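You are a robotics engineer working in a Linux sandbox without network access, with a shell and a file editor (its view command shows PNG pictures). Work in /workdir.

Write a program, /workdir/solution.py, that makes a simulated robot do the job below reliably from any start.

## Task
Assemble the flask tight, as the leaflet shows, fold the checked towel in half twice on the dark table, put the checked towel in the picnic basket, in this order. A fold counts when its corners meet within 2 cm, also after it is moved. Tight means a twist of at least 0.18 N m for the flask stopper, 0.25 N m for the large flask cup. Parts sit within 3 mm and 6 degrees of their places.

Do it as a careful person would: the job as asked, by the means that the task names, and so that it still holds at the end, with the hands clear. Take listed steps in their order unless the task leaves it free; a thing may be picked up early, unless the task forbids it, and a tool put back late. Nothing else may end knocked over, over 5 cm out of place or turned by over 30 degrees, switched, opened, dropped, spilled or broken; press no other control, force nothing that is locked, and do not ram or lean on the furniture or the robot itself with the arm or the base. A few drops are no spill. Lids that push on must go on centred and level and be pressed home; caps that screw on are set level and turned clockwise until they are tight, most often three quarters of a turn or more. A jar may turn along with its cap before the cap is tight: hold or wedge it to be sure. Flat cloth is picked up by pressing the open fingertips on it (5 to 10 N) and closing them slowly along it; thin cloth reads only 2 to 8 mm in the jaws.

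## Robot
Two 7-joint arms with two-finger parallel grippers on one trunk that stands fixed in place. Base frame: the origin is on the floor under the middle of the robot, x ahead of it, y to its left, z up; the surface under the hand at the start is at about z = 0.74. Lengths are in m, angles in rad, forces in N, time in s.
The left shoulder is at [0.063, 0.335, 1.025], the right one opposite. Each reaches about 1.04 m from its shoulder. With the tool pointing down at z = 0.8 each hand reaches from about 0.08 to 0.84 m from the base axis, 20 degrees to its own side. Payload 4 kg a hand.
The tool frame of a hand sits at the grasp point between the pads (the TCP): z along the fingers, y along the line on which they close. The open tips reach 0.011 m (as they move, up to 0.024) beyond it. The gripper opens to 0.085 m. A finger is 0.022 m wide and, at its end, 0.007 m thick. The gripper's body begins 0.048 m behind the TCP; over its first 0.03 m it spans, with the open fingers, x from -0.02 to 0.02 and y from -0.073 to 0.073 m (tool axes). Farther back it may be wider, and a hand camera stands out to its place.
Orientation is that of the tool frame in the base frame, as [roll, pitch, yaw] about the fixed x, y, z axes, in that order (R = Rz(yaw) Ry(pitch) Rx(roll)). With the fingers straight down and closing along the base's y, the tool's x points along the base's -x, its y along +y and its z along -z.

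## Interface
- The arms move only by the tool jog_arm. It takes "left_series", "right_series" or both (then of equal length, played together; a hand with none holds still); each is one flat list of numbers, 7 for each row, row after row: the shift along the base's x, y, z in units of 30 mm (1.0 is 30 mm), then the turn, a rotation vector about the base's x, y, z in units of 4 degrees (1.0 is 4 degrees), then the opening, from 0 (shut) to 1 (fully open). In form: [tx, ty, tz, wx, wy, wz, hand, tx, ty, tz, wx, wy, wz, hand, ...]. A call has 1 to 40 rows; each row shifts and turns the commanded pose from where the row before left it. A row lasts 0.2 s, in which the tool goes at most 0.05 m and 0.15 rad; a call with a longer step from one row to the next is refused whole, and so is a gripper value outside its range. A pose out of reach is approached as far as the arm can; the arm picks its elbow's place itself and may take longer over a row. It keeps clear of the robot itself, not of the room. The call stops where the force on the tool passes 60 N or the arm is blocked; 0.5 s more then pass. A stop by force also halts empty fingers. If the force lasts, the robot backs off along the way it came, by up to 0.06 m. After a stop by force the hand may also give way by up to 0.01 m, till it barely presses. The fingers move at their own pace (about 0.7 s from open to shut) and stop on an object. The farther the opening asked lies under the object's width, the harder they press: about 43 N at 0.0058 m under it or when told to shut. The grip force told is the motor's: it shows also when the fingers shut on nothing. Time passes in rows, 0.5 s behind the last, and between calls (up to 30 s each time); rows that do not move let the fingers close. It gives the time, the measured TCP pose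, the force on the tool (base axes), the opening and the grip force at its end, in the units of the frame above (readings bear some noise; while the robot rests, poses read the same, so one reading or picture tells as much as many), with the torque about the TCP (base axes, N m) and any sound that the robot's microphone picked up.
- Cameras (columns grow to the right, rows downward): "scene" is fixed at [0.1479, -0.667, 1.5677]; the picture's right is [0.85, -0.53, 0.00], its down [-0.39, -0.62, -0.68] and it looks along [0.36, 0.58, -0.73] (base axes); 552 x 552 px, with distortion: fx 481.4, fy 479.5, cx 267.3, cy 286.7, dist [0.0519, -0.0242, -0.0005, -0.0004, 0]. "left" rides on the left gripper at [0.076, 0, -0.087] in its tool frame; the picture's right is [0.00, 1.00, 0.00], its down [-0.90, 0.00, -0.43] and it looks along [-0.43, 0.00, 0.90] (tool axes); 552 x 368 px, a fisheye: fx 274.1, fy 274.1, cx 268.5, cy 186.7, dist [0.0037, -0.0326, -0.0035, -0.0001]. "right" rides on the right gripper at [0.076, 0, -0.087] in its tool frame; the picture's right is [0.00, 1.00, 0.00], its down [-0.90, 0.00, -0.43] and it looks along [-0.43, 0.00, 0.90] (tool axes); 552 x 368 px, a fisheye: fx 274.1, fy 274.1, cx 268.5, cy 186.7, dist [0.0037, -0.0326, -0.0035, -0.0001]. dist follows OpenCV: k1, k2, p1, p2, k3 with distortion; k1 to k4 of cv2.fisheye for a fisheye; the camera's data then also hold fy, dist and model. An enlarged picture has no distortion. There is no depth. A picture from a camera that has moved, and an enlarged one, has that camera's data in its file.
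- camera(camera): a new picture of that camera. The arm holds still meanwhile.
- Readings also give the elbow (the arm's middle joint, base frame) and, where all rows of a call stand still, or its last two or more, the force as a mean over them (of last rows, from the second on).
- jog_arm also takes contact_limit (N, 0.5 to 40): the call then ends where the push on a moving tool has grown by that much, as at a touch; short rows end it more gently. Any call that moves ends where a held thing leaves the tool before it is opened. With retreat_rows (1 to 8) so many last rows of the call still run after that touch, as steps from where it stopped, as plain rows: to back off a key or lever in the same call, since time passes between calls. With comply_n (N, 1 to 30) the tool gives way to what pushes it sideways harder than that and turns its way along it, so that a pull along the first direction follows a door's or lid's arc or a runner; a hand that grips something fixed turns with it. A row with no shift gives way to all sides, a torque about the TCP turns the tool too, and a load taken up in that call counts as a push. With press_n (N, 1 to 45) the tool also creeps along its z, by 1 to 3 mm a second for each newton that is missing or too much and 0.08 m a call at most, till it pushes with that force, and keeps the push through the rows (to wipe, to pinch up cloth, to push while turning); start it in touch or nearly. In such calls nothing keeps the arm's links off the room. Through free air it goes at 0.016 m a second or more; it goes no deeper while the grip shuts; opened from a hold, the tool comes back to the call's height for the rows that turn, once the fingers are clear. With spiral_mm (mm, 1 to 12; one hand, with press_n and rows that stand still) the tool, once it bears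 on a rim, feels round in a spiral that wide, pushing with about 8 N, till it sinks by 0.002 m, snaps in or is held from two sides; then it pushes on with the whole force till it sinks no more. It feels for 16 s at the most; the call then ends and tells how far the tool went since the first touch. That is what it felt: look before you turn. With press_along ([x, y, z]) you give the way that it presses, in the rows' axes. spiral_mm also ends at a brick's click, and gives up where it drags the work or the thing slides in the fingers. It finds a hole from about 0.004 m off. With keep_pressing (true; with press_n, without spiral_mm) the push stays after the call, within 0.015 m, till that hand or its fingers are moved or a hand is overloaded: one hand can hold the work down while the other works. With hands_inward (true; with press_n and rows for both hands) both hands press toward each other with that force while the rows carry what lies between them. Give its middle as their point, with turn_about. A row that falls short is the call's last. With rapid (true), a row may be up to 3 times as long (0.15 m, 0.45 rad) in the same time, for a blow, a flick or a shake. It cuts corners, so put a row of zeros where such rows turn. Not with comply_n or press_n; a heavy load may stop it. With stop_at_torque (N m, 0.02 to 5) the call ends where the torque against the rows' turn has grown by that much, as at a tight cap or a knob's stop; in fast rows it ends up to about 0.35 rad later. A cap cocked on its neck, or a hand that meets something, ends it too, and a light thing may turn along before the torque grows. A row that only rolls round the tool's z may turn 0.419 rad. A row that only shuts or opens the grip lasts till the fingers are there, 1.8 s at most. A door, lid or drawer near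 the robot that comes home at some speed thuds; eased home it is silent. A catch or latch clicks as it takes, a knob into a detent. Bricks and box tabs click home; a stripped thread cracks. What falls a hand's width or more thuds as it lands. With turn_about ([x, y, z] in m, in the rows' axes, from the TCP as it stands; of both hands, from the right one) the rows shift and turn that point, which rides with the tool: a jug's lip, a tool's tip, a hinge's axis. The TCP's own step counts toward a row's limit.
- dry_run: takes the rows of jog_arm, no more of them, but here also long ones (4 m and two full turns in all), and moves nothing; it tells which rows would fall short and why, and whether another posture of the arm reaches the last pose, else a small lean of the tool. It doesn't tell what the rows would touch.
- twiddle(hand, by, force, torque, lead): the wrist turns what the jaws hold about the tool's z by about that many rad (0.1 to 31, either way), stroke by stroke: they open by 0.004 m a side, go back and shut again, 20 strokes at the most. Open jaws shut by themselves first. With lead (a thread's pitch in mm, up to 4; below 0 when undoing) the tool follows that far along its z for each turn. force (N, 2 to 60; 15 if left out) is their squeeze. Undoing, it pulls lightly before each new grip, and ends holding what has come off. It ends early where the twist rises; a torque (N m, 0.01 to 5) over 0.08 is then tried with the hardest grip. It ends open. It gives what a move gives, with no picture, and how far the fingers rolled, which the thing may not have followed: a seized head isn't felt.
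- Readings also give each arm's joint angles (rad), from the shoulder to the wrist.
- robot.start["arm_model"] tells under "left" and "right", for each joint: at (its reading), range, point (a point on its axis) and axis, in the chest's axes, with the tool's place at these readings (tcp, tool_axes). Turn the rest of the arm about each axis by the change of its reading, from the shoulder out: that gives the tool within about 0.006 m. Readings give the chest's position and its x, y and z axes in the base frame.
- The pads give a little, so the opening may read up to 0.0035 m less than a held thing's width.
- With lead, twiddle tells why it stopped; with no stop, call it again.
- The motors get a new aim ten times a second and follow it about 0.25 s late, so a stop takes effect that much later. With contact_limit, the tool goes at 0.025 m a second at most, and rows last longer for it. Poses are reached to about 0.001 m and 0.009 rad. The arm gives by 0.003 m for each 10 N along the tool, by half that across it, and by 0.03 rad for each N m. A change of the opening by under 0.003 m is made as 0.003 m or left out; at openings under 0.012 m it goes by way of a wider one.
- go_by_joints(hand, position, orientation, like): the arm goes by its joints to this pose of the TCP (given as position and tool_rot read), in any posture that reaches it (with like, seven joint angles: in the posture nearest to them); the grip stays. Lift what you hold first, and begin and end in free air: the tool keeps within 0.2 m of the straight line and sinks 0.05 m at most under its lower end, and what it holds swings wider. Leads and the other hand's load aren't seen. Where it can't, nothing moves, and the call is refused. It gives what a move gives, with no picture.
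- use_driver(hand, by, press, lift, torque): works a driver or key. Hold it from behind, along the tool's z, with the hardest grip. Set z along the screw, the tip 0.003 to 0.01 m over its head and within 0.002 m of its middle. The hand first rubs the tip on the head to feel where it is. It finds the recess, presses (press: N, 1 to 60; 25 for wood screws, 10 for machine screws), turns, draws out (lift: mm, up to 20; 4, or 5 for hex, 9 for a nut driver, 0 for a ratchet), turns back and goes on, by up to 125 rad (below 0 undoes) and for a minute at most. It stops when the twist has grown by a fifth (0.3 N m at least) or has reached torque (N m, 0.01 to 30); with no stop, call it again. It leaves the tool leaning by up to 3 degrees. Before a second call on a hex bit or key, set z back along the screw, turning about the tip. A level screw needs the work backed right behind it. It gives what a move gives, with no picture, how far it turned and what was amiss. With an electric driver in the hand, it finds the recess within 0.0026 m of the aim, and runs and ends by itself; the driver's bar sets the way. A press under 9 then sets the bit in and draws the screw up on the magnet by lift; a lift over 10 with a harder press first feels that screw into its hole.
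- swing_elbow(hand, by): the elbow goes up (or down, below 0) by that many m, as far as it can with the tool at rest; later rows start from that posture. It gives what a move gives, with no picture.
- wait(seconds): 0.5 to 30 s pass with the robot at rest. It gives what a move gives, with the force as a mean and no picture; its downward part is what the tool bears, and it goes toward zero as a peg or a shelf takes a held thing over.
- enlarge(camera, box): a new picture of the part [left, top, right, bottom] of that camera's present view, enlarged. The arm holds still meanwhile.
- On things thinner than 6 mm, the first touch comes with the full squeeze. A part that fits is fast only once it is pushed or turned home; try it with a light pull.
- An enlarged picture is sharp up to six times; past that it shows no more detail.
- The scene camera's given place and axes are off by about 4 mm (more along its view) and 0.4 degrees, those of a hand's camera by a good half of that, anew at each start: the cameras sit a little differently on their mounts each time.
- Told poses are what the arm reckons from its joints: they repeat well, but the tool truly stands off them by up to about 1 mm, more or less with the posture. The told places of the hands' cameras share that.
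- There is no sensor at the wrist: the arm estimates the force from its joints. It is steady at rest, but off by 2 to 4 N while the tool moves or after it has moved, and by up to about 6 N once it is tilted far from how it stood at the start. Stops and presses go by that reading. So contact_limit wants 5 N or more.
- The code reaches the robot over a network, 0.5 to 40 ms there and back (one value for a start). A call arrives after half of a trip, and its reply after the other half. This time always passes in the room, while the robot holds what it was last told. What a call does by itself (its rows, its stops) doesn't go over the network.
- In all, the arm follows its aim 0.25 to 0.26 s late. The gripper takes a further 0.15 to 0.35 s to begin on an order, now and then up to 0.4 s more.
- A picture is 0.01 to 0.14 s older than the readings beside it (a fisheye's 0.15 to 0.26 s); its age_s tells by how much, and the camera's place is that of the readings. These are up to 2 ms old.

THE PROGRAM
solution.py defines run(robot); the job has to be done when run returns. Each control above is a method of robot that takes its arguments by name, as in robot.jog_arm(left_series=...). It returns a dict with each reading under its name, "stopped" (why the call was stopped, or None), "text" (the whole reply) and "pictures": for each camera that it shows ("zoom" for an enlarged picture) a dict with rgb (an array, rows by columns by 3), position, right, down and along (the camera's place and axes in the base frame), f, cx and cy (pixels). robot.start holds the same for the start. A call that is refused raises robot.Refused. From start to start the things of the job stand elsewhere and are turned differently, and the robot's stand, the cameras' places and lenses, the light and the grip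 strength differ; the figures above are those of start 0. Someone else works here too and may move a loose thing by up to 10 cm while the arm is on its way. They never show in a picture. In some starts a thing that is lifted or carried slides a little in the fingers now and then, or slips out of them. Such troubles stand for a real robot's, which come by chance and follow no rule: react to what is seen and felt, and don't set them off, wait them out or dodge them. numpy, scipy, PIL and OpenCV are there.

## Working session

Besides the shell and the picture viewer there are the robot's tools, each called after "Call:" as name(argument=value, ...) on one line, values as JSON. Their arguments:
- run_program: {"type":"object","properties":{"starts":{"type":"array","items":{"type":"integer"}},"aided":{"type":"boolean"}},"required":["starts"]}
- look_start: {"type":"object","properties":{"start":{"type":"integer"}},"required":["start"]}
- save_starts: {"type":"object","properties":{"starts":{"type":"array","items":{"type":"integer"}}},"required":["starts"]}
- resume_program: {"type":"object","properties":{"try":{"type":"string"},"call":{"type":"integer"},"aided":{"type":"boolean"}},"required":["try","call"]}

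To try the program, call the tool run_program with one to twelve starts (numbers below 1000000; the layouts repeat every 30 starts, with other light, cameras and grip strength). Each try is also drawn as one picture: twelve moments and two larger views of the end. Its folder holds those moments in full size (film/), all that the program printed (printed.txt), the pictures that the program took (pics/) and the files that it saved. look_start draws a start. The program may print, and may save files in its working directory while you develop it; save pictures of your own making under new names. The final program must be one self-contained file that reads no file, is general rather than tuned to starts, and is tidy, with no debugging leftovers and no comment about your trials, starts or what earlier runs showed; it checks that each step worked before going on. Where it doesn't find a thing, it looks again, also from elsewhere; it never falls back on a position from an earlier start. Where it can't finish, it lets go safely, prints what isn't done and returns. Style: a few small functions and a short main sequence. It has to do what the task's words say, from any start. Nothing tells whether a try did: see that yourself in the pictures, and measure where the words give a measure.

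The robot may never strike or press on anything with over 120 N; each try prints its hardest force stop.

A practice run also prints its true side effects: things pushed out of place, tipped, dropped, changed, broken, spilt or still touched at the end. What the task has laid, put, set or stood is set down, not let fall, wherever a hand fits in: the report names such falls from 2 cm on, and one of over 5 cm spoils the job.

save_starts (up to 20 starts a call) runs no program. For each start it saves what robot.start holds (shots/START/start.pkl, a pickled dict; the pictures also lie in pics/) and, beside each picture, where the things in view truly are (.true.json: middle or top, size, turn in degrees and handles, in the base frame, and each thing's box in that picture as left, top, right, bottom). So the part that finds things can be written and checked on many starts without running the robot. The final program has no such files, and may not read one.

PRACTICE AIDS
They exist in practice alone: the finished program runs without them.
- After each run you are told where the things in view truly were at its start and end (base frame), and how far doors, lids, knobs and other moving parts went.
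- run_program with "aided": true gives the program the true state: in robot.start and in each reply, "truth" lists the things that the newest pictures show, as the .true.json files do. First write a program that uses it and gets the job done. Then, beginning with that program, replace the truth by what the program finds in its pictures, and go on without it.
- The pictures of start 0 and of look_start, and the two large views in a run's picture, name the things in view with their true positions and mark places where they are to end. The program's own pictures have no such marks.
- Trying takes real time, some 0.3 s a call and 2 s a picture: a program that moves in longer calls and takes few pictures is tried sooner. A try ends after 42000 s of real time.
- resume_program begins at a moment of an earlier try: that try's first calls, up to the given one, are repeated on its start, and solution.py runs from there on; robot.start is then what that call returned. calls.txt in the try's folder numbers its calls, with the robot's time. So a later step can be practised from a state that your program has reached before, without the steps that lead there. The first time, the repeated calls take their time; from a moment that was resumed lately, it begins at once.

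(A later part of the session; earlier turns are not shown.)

```bash
cd /workdir; cat dev/dbg.py dev/cloth.py dev/x16.py dev/sub.py dev/brief.py dev/sheet.py mk.sh
```

```text
import json, time
np.set_printoptions(precision=4, suppress=True, linewidth=200)
def log(*a):
    with open('log.txt','a') as f: print(*[round(float(v),4) if isinstance(v,(float,np.floating)) else v for v in a],file=f)
def show(a,tag):
    L=a.readings; h=a.side
    log(f'  {tag} {h[0]} t',L['clock'],np.round(a.position,4),np.round(a.attitude,2),'F',L[h+'_ft_force'],'T',L[h+'_ft_torque'],'op',L[h+'_opening'],L[h+'_finger_force'])
    for l in L['text'].split('\n'):
        if not l.startswith(('clock','left_','right_','chest','left joints','right joints')): log('      >',l[:200])
def tru(a,n):
    for t in a.readings.get('truth',[]):
        if t['name']==n: return {k:v for k,v in t.items() if k not in('name','size','box','corners')}
_call=Arm.call
def _logged(self,control,**k):
    r=_call(self,control,**k)
    if control in('jog_arm','go_by_joints') and (r['stopped'] or 'out of reach' in r['text']) and 'contact_limit' not in k:
        log('   !!',r['clock'],[l[:130] for l in r['text'].split('\n') if not l.startswith(('clock','left_','right_','chest','left joints','right joints'))][-1:],*([[r[h+k] for k in('_elbow','_position','_joint angles')] for h in('left','right')] if 'blocked' in r['text'] else []))
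    return r
Arm.call=_logged

import time as _t, pickle
T0=_t.time()
def tw(a,tag=''):
    t=tru(a,'checked towel')
    if t is None: log(tag,'no truth'); return None
    c=np.array(t['own_corners']); log(tag,'t',a.readings['clock'],'real',round(_t.time()-T0),str(np.round((c-[0,0,TABLE])*1000).astype(int).tolist()).replace(' ',''),'open',t['lies_open'],{k:v for k,v in t.items() if k not in('centre','own_corners','lies_open','top_z')} or ''); return c
def scene(a,tag=''):
    a.call('camera',camera='scene'); return tw(a,tag)
def arms_of(robot):
    R=dict(robot.start); return Arm(robot,'left',R),Arm(robot,'right',R)
def which(a):
    a.call('camera',camera='scene'); b=tru(a,'picnic basket')['top']
    return min(LAYOUTS,key=lambda s:length(np.array(LAYOUTS[s]['basket'][:2])-b[:2]))
def true_table(s):
    Y=LAYOUTS[s]; cx,cy=Y['table']; t=Table.__new__(Table); t.grid=g=Grid((0.1,-1.1),(1.05,0.95),0.005); x,y=np.moveaxis(g.xy,-1,0)
    t.front,t.back=cx-0.26,cx+0.25; t.top=(abs(x-cx)<0.26)&(abs(y-cy)<1); t.parts={p.name:p for p in (FLASK,*PARTS)}
    t.tall=(x>Y['leaf'][0]-0.0725)&(abs(y-Y['leaf'][1])<0.21)|(x>cx+0.08)&(y>cy+0.2)
    b=Y['basket']; t.clutter=t.tall|(y>cy+0.11)
    t.to_tall,t.to_clutter=t.distances(t.tall),t.distances(t.clutter); t.things={}
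    depth=Y['leaf'][0]-0.0725-t.front
    zone=Zone(t.front+min(depth,0.367),float(np.clip(0,b[1]+0.125+0.26,cy+0.11-0.3)))
    return t,zone
def prelude(arms):
    """set the loose parts down along the back of the table, by their true places"""
    s=which(arms[0]); Y=LAYOUTS[s]; cx,cy=Y['table']; table,zone=true_table(s); log('layout',s,Y['table'],zone)
    play({a:a.line([0.42,a.aim[1],1.15]) for a in arms})
    for a in arms: a.swing(*rest_pose(a))
    byname={p.name:p for p in (FLASK,*PARTS)}; gone=set()
    def update():
        for n,p in byname.items():
            t=tru(arms[0],n)
            if t and n not in gone: table.things[n]=Thing(np.array(t['centre'][:2]),p)
    for n,xy in Y['parts'].items(): table.things[n]=Thing(np.array(xy),byname[n])
    arms[0].call('camera',camera='scene'); update()
    global locate
    def locate(arm,table,name):
        arm.picture(); update(); return table.things[name]
    inside=lambda xy:(xy[...,0]<table.front+0.38)&(xy[...,1]<zone.y+0.4)
    for k in range(14):
        todo=[n for n,t in table.things.items() if inside(t.xy)]
        if not todo: break
        n=min(todo,key=lambda n:-table.things[n].xy[1]-0.3*(n==FLASK.name))
        xy=table.grid.xy[::2,::2].reshape(-1,2); xy=xy[~inside(xy)&(table.grid.lookup(table.to_clutter,xy)>0.03)&(xy[:,0]<table.back-0.03)&(xy[:,0]>table.front+0.03)&(table.apart(xy,[n])>0.068)]
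        xy=xy[np.argsort(-xy[:,0]-0.3*xy[:,1])]
        try: move(arms,table,n,xy)
        except Failure as f:
            log('prelude',f)
            for a in arms:
                if a.load: a.go(at([table.front-0.06,a.aim[1]],0.2),(0,0,0)); let_go(a)
            if not isinstance(f,Mishap): table.things.pop(n,None); gone.add(n)
            else: arms[0].picture(); update()
    for a in arms: rest(a,table)
    log('prelude done',arms[0].readings['clock'],round(_t.time()-T0),{n:t.xy for n,t in table.things.items()})
    return s,table,zone
PK=[]
def keep(v,tag,c=None):
    im=np.ascontiguousarray(v['rgb'][...,::-1]); s=300/max(im.shape[:2]); im=cv2.resize(im,None,fx=s,fy=s,interpolation=cv2.INTER_AREA); o=np.zeros((300,300,3),np.uint8); o[:im.shape[0],:im.shape[1]]=im
    if c is not None:
        for k,q in enumerate(project(v,c)*s):
            if np.all(np.abs(q)<1000): cv2.circle(o,(int(q[0]),int(q[1])),4,(255,0,0),1); cv2.putText(o,str(k),(int(q[0])+5,int(q[1])),0,0.45,(255,0,0),1)
    cv2.putText(o,tag,(3,14),0,0.5,(0,255,0),1); PK.append(o)
    t=PK+[o*0]*(-len(PK)%4); cv2.imwrite('peek.png',np.vstack([np.hstack(t[i:i+4]) for i in range(0,len(t),4)]))
def corners(a):
    t=tru(a,'checked towel'); return None if t is None else np.array(t['own_corners'])
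def peek(a,tag,p=None,r=0.045):
    v=a.close_up(tips_of(a) if p is None else p,r); keep(v,tag+' '+a.side[0],corners(a))
def peek_scene(a,tag,p,r=0.3):
    cam=a.call('camera',camera='scene')['pictures']['scene']; c=corners(a); q=project(cam,p); w=r*cam['f']/length(p-cam['position'])
    v=a.call('enlarge',camera='scene',box=[int(x) for x in np.clip([q[0]-w,q[1]-w,q[0]+w,q[1]+w],0,552)])['pictures']['zoom']; keep(v,tag,c)

V={}; N=[0]
def rel(arms,tag): return scene(list(arms)[0],'   '+tag)
def st(arms,tag): log('   ',tag,*[f"{a.side[0]} {1000*a.opening:.1f}/{float(a.read('finger_force')):.0f}" for a in arms])
def draw(views,o,c=None):
    g=o.grid; P=g.level(0.003); im=np.where((g.xy[...,1]>o.centre[1])[...,None],sample(views[0],P),sample(views[1],P))[...,::-1].astype(np.uint8)
    im[o.mask&~morph(o.mask,cv2.MORPH_ERODE,1)]=(0,255,0); im=im[::-1,::-1].copy(); px=lambda p:tuple(int(v) for v in (np.array(g.shape)-1-(p[:2]-g.low)/g.pitch)[::-1])
    for p in o.vertices: cv2.circle(im,px(p),2,(0,0,255),-1)
    for k,p in enumerate([] if c is None else c): cv2.circle(im,px(p),3,(255,0,0),1); cv2.putText(im,str(k),(px(p)[0]+5,px(p)[1]),0,0.4,(255,0,0),1)
    m=int(np.clip(px(o.centre)[0],150,im.shape[1]-150)); V['grid']=g,m; return im[20:240,m-150:m+150].copy()
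def record(arms,views,table,zone,o):
    c=corners(arms[1]); tw(arms[1],'SIGHT %d size %s area %.3f miss %s'%(N[0],np.round(o.size*1000),o.area/LONG/SHORT,[round(1000*o.corner_gap(b)) for b in (1,-1)]))
    pickle.dump((views,c,V.get('layout'),tuple(zone)),open('sight%d.pkl'%N[0],'wb')); cv2.imwrite('sight%d.png'%N[0],draw(views,o,c)); N[0]+=1
def mark(points):
    f='sight%d.png'%(N[0]-1); im=cv2.imread(f); g,m=V['grid']
    for p in points:
        q=(np.array(g.shape)-1-(p[:2]-g.low)/g.pitch)[::-1]-[m-150,20]; cv2.drawMarker(im,(int(q[0]),int(q[1])),(255,0,255),cv2.MARKER_TILTED_CROSS,8,2)
    cv2.imwrite(f,im)
def resumed(robot):
    arms=arms_of(robot); s=which(arms[0]); table,zone=true_table(s); V['layout']=s; return arms,s,table,zone
def gaps(a):
    c=scene(a,'RESULT'); d=c[:,None]-c; log('   max gap xy %.0f xyz %.0f'%(1000*length(d[...,:2]).max(),1000*length(d).max()),'pairs',[round(1000*length(c[i]-c[j])) for i,j in((0,3),(1,2),(0,1),(3,2))])

def begin(arms):
    V['layout']=s=which(arms[0]) if 'truth' in arms[0].readings else 0; log('layout',s,LAYOUTS[s]['table'])
def miss(arm,name,xy,first=False):
    if first: return np.round(1000*(xy[:2]-LAYOUTS[V['layout']]['parts'][name])).astype(int)
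    t=tru(arm,name); return None if t is None else (np.round(1000*(xy[:2]-t['centre'][:2]),1),t.get('tilt'))
def run(robot):
    arms=L,R=arms_of(robot); s,table,zone=prelude(arms); V['layout']=s; b=LAYOUTS[s]['basket']
    try:
        o=spread_out(arms,table,zone)
        fold_lengthwise(arms,table,zone,o); o=see_towel(arms,table,zone); gaps(L)
        fold_across(arms,table,zone,o); o=see_towel(arms,table,zone); gaps(L)
        pack(arms,table,o,(np.array(b[:2]),np.radians(b[2]+90))); rest(R,table); gaps(L); peek_scene(L,'end',at(b[:2],0),0.2)
    except Failure as f: log('FAILED',f)
def sub(f,a,b,n=1):
    f='/workdir/'+f; s=open(f).read(); assert s.count(a)>=1,(f,a); assert n==0 or s.count(a)==n,(f,a,s.count(a)); open(f,'w').write(s.replace(a,b))
def between(f,a,b,new):
    f='/workdir/'+f; s=open(f).read(); i=s.index(a); j=s.index(b,i+1) if b else len(s); open(f,'w').write(s[:i]+new+s[j:])
import glob,sys,re
n=sys.argv[1]
for d in sorted(glob.glob(f'/workdir/runs/{n}_start*'),key=lambda d:int(d.split('start')[1])):
    out=[]
    for l in open(d+'/log.txt'):
        l=l.strip()
        if l.startswith('SIGHT'): m=re.match(r'SIGHT (\d+) .*area ([\d.]+).*open ([\d.]+)',l); out.append(f'[{m[1]}:{m[3][1:]}]' if m else '[?]')
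        elif l.startswith('taut'): out.append('T'+l.split()[1][2:])
        elif l.startswith('lifted') and 't ' not in l[6:10]: out.append(','.join(x.split('/')[0] for x in l.split()[3::2]))
        elif l.startswith(('clamped','stroked')): out.append(l[0].upper()+l.split()[-1])
        elif l.startswith('max gap'): out.append('GAP '+l.split('xyz ')[1].replace(' pairs ','').replace(' ',''))
        elif l.startswith(('MISHAP','FAILED','!!')): out.append('<'+l[:70]+'>')
    print(d.split('start')[1]+':',' '.join(out))
import sys,cv2,numpy as np,glob
# usage: sheet.py RUN start:sights ...   e.g. 058 0:3,4,10
ims=[]
for a in sys.argv[2:]:
    s,ks=a.split(':')
    for k in ks.split(','):
        im=cv2.imread(glob.glob(f'/workdir/runs/{sys.argv[1]}*_start{s}/sight{k}.png')[0]); o=np.zeros((220,300,3),np.uint8); o[:im.shape[0],:im.shape[1]]=im; cv2.putText(o,f'{s}:{k}',(2,12),0,0.45,(255,255,0),1); ims.append(o)
ims+=[ims[0]*0]*(-len(ims)%4)
cv2.imwrite('/tmp/m.png',np.vstack([np.hstack(ims[i:i+4]) for i in range(0,len(ims),4)]))
#!/bin/sh
cat src/*.py dev/dbg.py "$@" > solution.py && python3 -m py_compile solution.py
```

```bash
cd /workdir; python3 dev/brief.py 058 | cut -c1-420; ls runs | tail -30; nproc
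```

```text
0: <MISHAP the fingers missed the grip band> <MISHAP the shoulder ring did not go on> [0:.22] 1.5,2.9 2.1 T403 [1:.46] 2.9,2.5 T154 [2:.56] 10.4,2.9 T268 [3:.75] <!! 870.4 ['stopped in row 13 (left hand): the held thing left the tool> 1.5,2.5 1.5 1.5 1.5 <MISHAP the fingers did not get the towel> [4:.75] 1.5,2.5 1.5 1.5 1.5 <MISHAP the fingers did not get the towel> [5:.76] 1.5,2.5 1.5 1.5 1.5 <MISHAP the fingers did
1: [0:.27] 2.4,2.4 T435 [1:.55] <!! 731.8 ['stopped in row 3 (right hand): the held thing left the tool> 2.4,0.0 0.0 <!! 747.2 ['stopped in row 12 (right hand): the held thing left the too> 0.0 1.6 T220 [2:.68] <!! 810.9 ['stopped in row 1 (left hand): the held thing left the tool;> 0.0,3.2 0.0 0.0 0.0 <MISHAP the fingers did not get the towel> [3:.64] 2.4,3.5 T214 [4:.64] 0.0,2.4 3.2 T199 [5:.57] 2.4,2.4 T356 [6:.72
7: [0:.22] 2.9,2.9 T393 [1:.44] 2.9,2.3 T209 [2:.63] 5.6,3.2 T258 [3:.71] 2.3,3.2 T448 [4:.42] 2.3,0.0 0.8 3.2 T233 [5:.53] 2.3,0.0 <!! 934.1 ['stopped in row 3 (right hand): the held thing left the tool> 0.0 2.0 T255 [6:.79] 0.0,2.3 <!! 1038.4 ['stopped in row 3 (left hand): the held thing left the tool> 0.0 1.6 T296 [7:.84] 2.3,2.9 T407 [8:.88] 2.3,2.3 [9:.5] GAP 440[13,5,438,430] 4.8 C3.6/34 [10:.31] GAP 112[25,25
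9: <MISHAP the flask stopper did not go on> <FAILED it found no way there; nothing moved>
11: <!! 460.4 ['stopped in row 5 (left hand): the held thing left the tool;> <MISHAP the left arm was stopped on its way> <!! 486.0 ['stopped in row 5 (left hand): the held thing left the tool;> <MISHAP the left arm was stopped on its way> <!! 522.3 ['stopped in row 26 (left hand): the held thing left the tool> <MISHAP the left arm was stopped on its way> [0:.25] 2.4,6.9 T442 [1:.49] 2.4,9.3 T324 [2:.78] 2.4,4.8 T365
13: <MISHAP the cork sleeve did not go on> [0:.27] 2.4,4.1 T317 [1:.43] 2.9,2.4 T400 [2:.51] 2.9,1.9 T511 <MISHAP the towel did not follow both hands> [3:.42] 2.9,3.1 T382 [4:.81] 2.4,3.6 T389 [5:.75] 2.4,2.9 T387 [6:.86] 1.7,2.4 T382 [7:.99] 2.9,2.9 T414 [8:.91] 2.4,2.9 T416 [9:.89] 2.4,2.4 [10:.51] GAP 436[6,11,433,434] 3.6 C1.9/30 [11:.3] GAP 98[97,50,50,10] <!! 1230.3 ['stopped in row 26 (right hand): the arm was
14: <MISHAP the leaf infuser did not go on> [0:.26] 3.5,2.4 T276 [1:.51] 4.9,2.4 T204 [2:.63] 2.4,2.1 T256 [3:.7] 2.4,2.8 T297 [4:.72] <!! 1209.7 ['stopped in row 12 (right hand): the held thing left the to> 9.1,2.8 T362 [5:.8] 10.9,3.8 T352 [6:.78] 10.5,10.9 T349 [7:.81] 10.9,5.3 T354 [8:.82] 11.5,3.5 T358 [9:.81] 10.9,5.3 T360 [10:.81] 10.9,4.6 T363 [11:.81] 11.5,4.9 T359 <FAILED the towel would not lie flat>
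20: <MISHAP the cork sleeve slid in the fingers> <MISHAP the fingers missed the grip band> <!! 262.9 ['stopped in row 3 (left hand): it sank and bears again, or i> <!! 311.1 ['stopped in row 17 (left hand): the held thing left the tool> <MISHAP the left arm was stopped on its way> [0:.26] 3.6,2.9 T383 [1:.46] 2.3,1.6 T386 [2:.87] 2.3,2.3 [3:.5] GAP 437[8,6,437,431] 3.9 C0.0/18 <FAILED the towel did not follow both ha
21: <!! 205.2 ['stopped in row 3 (right hand): it sank and bears again, or > [0:.27] 0.0,1.9 1.5 1.5 1.9 T323 [1:.45] 2.3,3.0 T412 [2:.41] 2.3,2.3 T499 [3:.51] 2.3,2.7 T319 [4:.92] 2.3,2.7 T399 [5:.89] 2.3,2.3 [6:.52] GAP 438[8,6,437,432] 3.0 3.4 C4.2/39 C3.4/40 [7:.3] GAP 83[8,20,72,75] S7.6/22 GAP 95[8,71,56,95]
23: [0:.24] 3.6,2.4 T350 [1:.45] 2.4,2.4 T374 [2:.59] 1.6,3.2 T325 [3:.65] 5.6,2.4 T247 [4:.64] 2.4,2.8 T337 [5:.7] 7.2,11.2 T224 [6:.62] 5.6,2.8 T236 [7:.64] 1.6,2.4 T269 [8:.65] 3.2,3.6 T254 [9:.63] 2.8,2.8 T275 [10:.62] 11.6,8.4 T241 [11:.65] 4.0,3.2 T329 <FAILED the towel would not lie flat>
25: [0:.25] 2.0,2.8 T388 [1:.67] <!! 693.0 ['stopped in row 1 (left hand): the held thing left the tool;> 3.6,2.4 T278 [2:.7] 2.4,2.4 T411 [3:.97] 2.4,2.4 [4:.51] GAP 434[5,6,430,434] 4.0 C2.4/24 [5:.31] GAP 116[58,103,60,15] S4.4/24 GAP 263[44,230,263,4]
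29: <MISHAP the shoulder ring did not go on> <!! 532.7 ['stopped in row 19 (left hand): the held thing left the tool> <MISHAP the left arm was stopped on its way> <FAILED the small flask cup is nowhere to be seen>
055_start37
055_start38
055_start39
056_start16
056_start32
056_start33
056_start38
057_start9
058_start0
058_start1
058_start11
058_start13
058_start14
058_start20
058_start21
058_start23
058_start25
058_start29
058_start7
058_start9
059_start3
060_start3
061_start3
062_start3
063_start3
064_start3
065_start3
066_start3
067_start3
068_start3
2
```

```bash
cd /workdir; python3 dev/brief.py 058 | sed 's/<[^>]*>//g' | grep -E '^(0|1|11|14|23):' | cut -c1-700; python3 dev/sheet.py 058 0:2,3,4,10 1:3,6,9,11 14:2,4,5,11 23:3,6,9,11
```

```text
0:   [0:.22] 1.5,2.9 2.1 T403 [1:.46] 2.9,2.5 T154 [2:.56] 10.4,2.9 T268 [3:.75]  1.5,2.5 1.5 1.5 1.5  [4:.75] 1.5,2.5 1.5 1.5 1.5  [5:.76] 1.5,2.5 1.5 1.5 1.5  [6:.76] 1.5,2.1 1.5 2.9 T321 [7:.79] 2.5,2.1 T307 [8:.71] 3.6,2.5 T357 [9:.79] 4.0,1.5 2.5 T355 [10:.77] 3.6,2.5 T357 [11:.8] 4.7,2.1 T353 
1: [0:.27] 2.4,2.4 T435 [1:.55]  2.4,0.0 0.0  0.0 1.6 T220 [2:.68]  0.0,3.2 0.0 0.0 0.0  [3:.64] 2.4,3.5 T214 [4:.64] 0.0,2.4 3.2 T199 [5:.57] 2.4,2.4 T356 [6:.72] 1.9,2.4 T413 [7:.99] 2.4,2.7 T401 [8:.89] 2.4,2.4 [9:.51] GAP 436[7,6,430,435] 3.2 C12.4/42 C12.4/42 C10.0/42 [10:.31] GAP 134[105,103,33,30]  S40.0/1  GAP 137[105,104,37,32]
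11:       [0:.25] 2.4,6.9 T442 [1:.49] 2.4,9.3 T324 [2:.78] 2.4,4.8 T365 [3:.92] 2.4,9.6 T370 [4:.92] 2.4,4.8 T363 [5:.92] 2.4,3.9 T372 [6:.91] 2.4,4.8 T365 [7:.92] 2.4,4.5 T375 [8:.91] 2.4,4.8 T364 [9:.93] 2.4,4.8 T374 [10:.91] 2.4,5.1 T365 [11:.93] 2.4,4.5 T373 
14:  [0:.26] 3.5,2.4 T276 [1:.51] 4.9,2.4 T204 [2:.63] 2.4,2.1 T256 [3:.7] 2.4,2.8 T297 [4:.72]  9.1,2.8 T362 [5:.8] 10.9,3.8 T352 [6:.78] 10.5,10.9 T349 [7:.81] 10.9,5.3 T354 [8:.82] 11.5,3.5 T358 [9:.81] 10.9,5.3 T360 [10:.81] 10.9,4.6 T363 [11:.81] 11.5,4.9 T359 
23: [0:.24] 3.6,2.4 T350 [1:.45] 2.4,2.4 T374 [2:.59] 1.6,3.2 T325 [3:.65] 5.6,2.4 T247 [4:.64] 2.4,2.8 T337 [5:.7] 7.2,11.2 T224 [6:.62] 5.6,2.8 T236 [7:.64] 1.6,2.4 T269 [8:.65] 3.2,3.6 T254 [9:.63] 2.8,2.8 T275 [10:.62] 11.6,8.4 T241 [11:.65] 4.0,3.2 T329 Traceback (most recent call last):
  File "/workdir/dev/sheet.py", line 7, in <module>
    im=cv2.imread(glob.glob(f'/workdir/runs/{sys.argv[1]}*_start{s}/sight{k}.png')[0]); o=np.zeros((220,300,3),np.uint8); o[:im.shape[0],:im.shape[1]]=im; cv2.putText(o,f'{s}:{k}',(2,12),0,0.45,(255,255,0),1); ims.append(o)
                  ~~~~~~~~~~~~~~~~~~~~~~~~~~~~~~~~~~~~~~~~~~~~~~~~~~~~~~~~~~~~~~~~^^^
IndexError: list index out of range
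```

View /tmp/m.png

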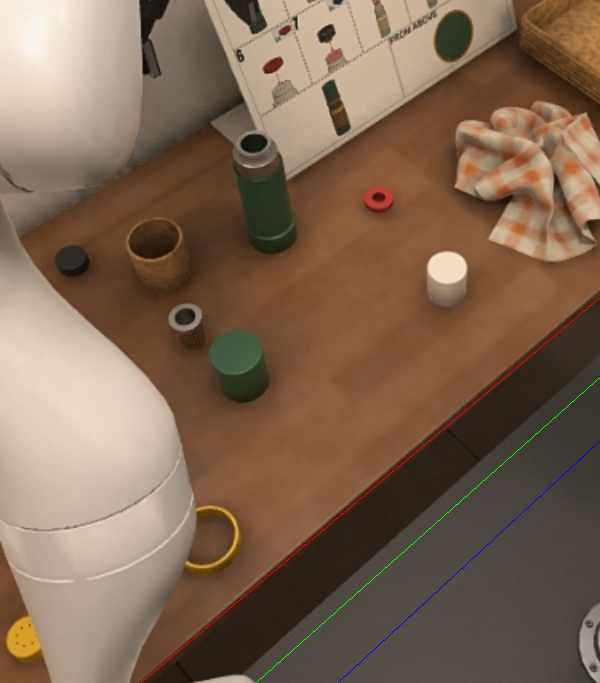

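```bash
cd /workdir; python3 dev/sheet.py 058 0:2,3,7,10 11:1,2,3,10 14:2,4,5,11 23:3,6,9,11 && echo ok
```

```text
ok
```

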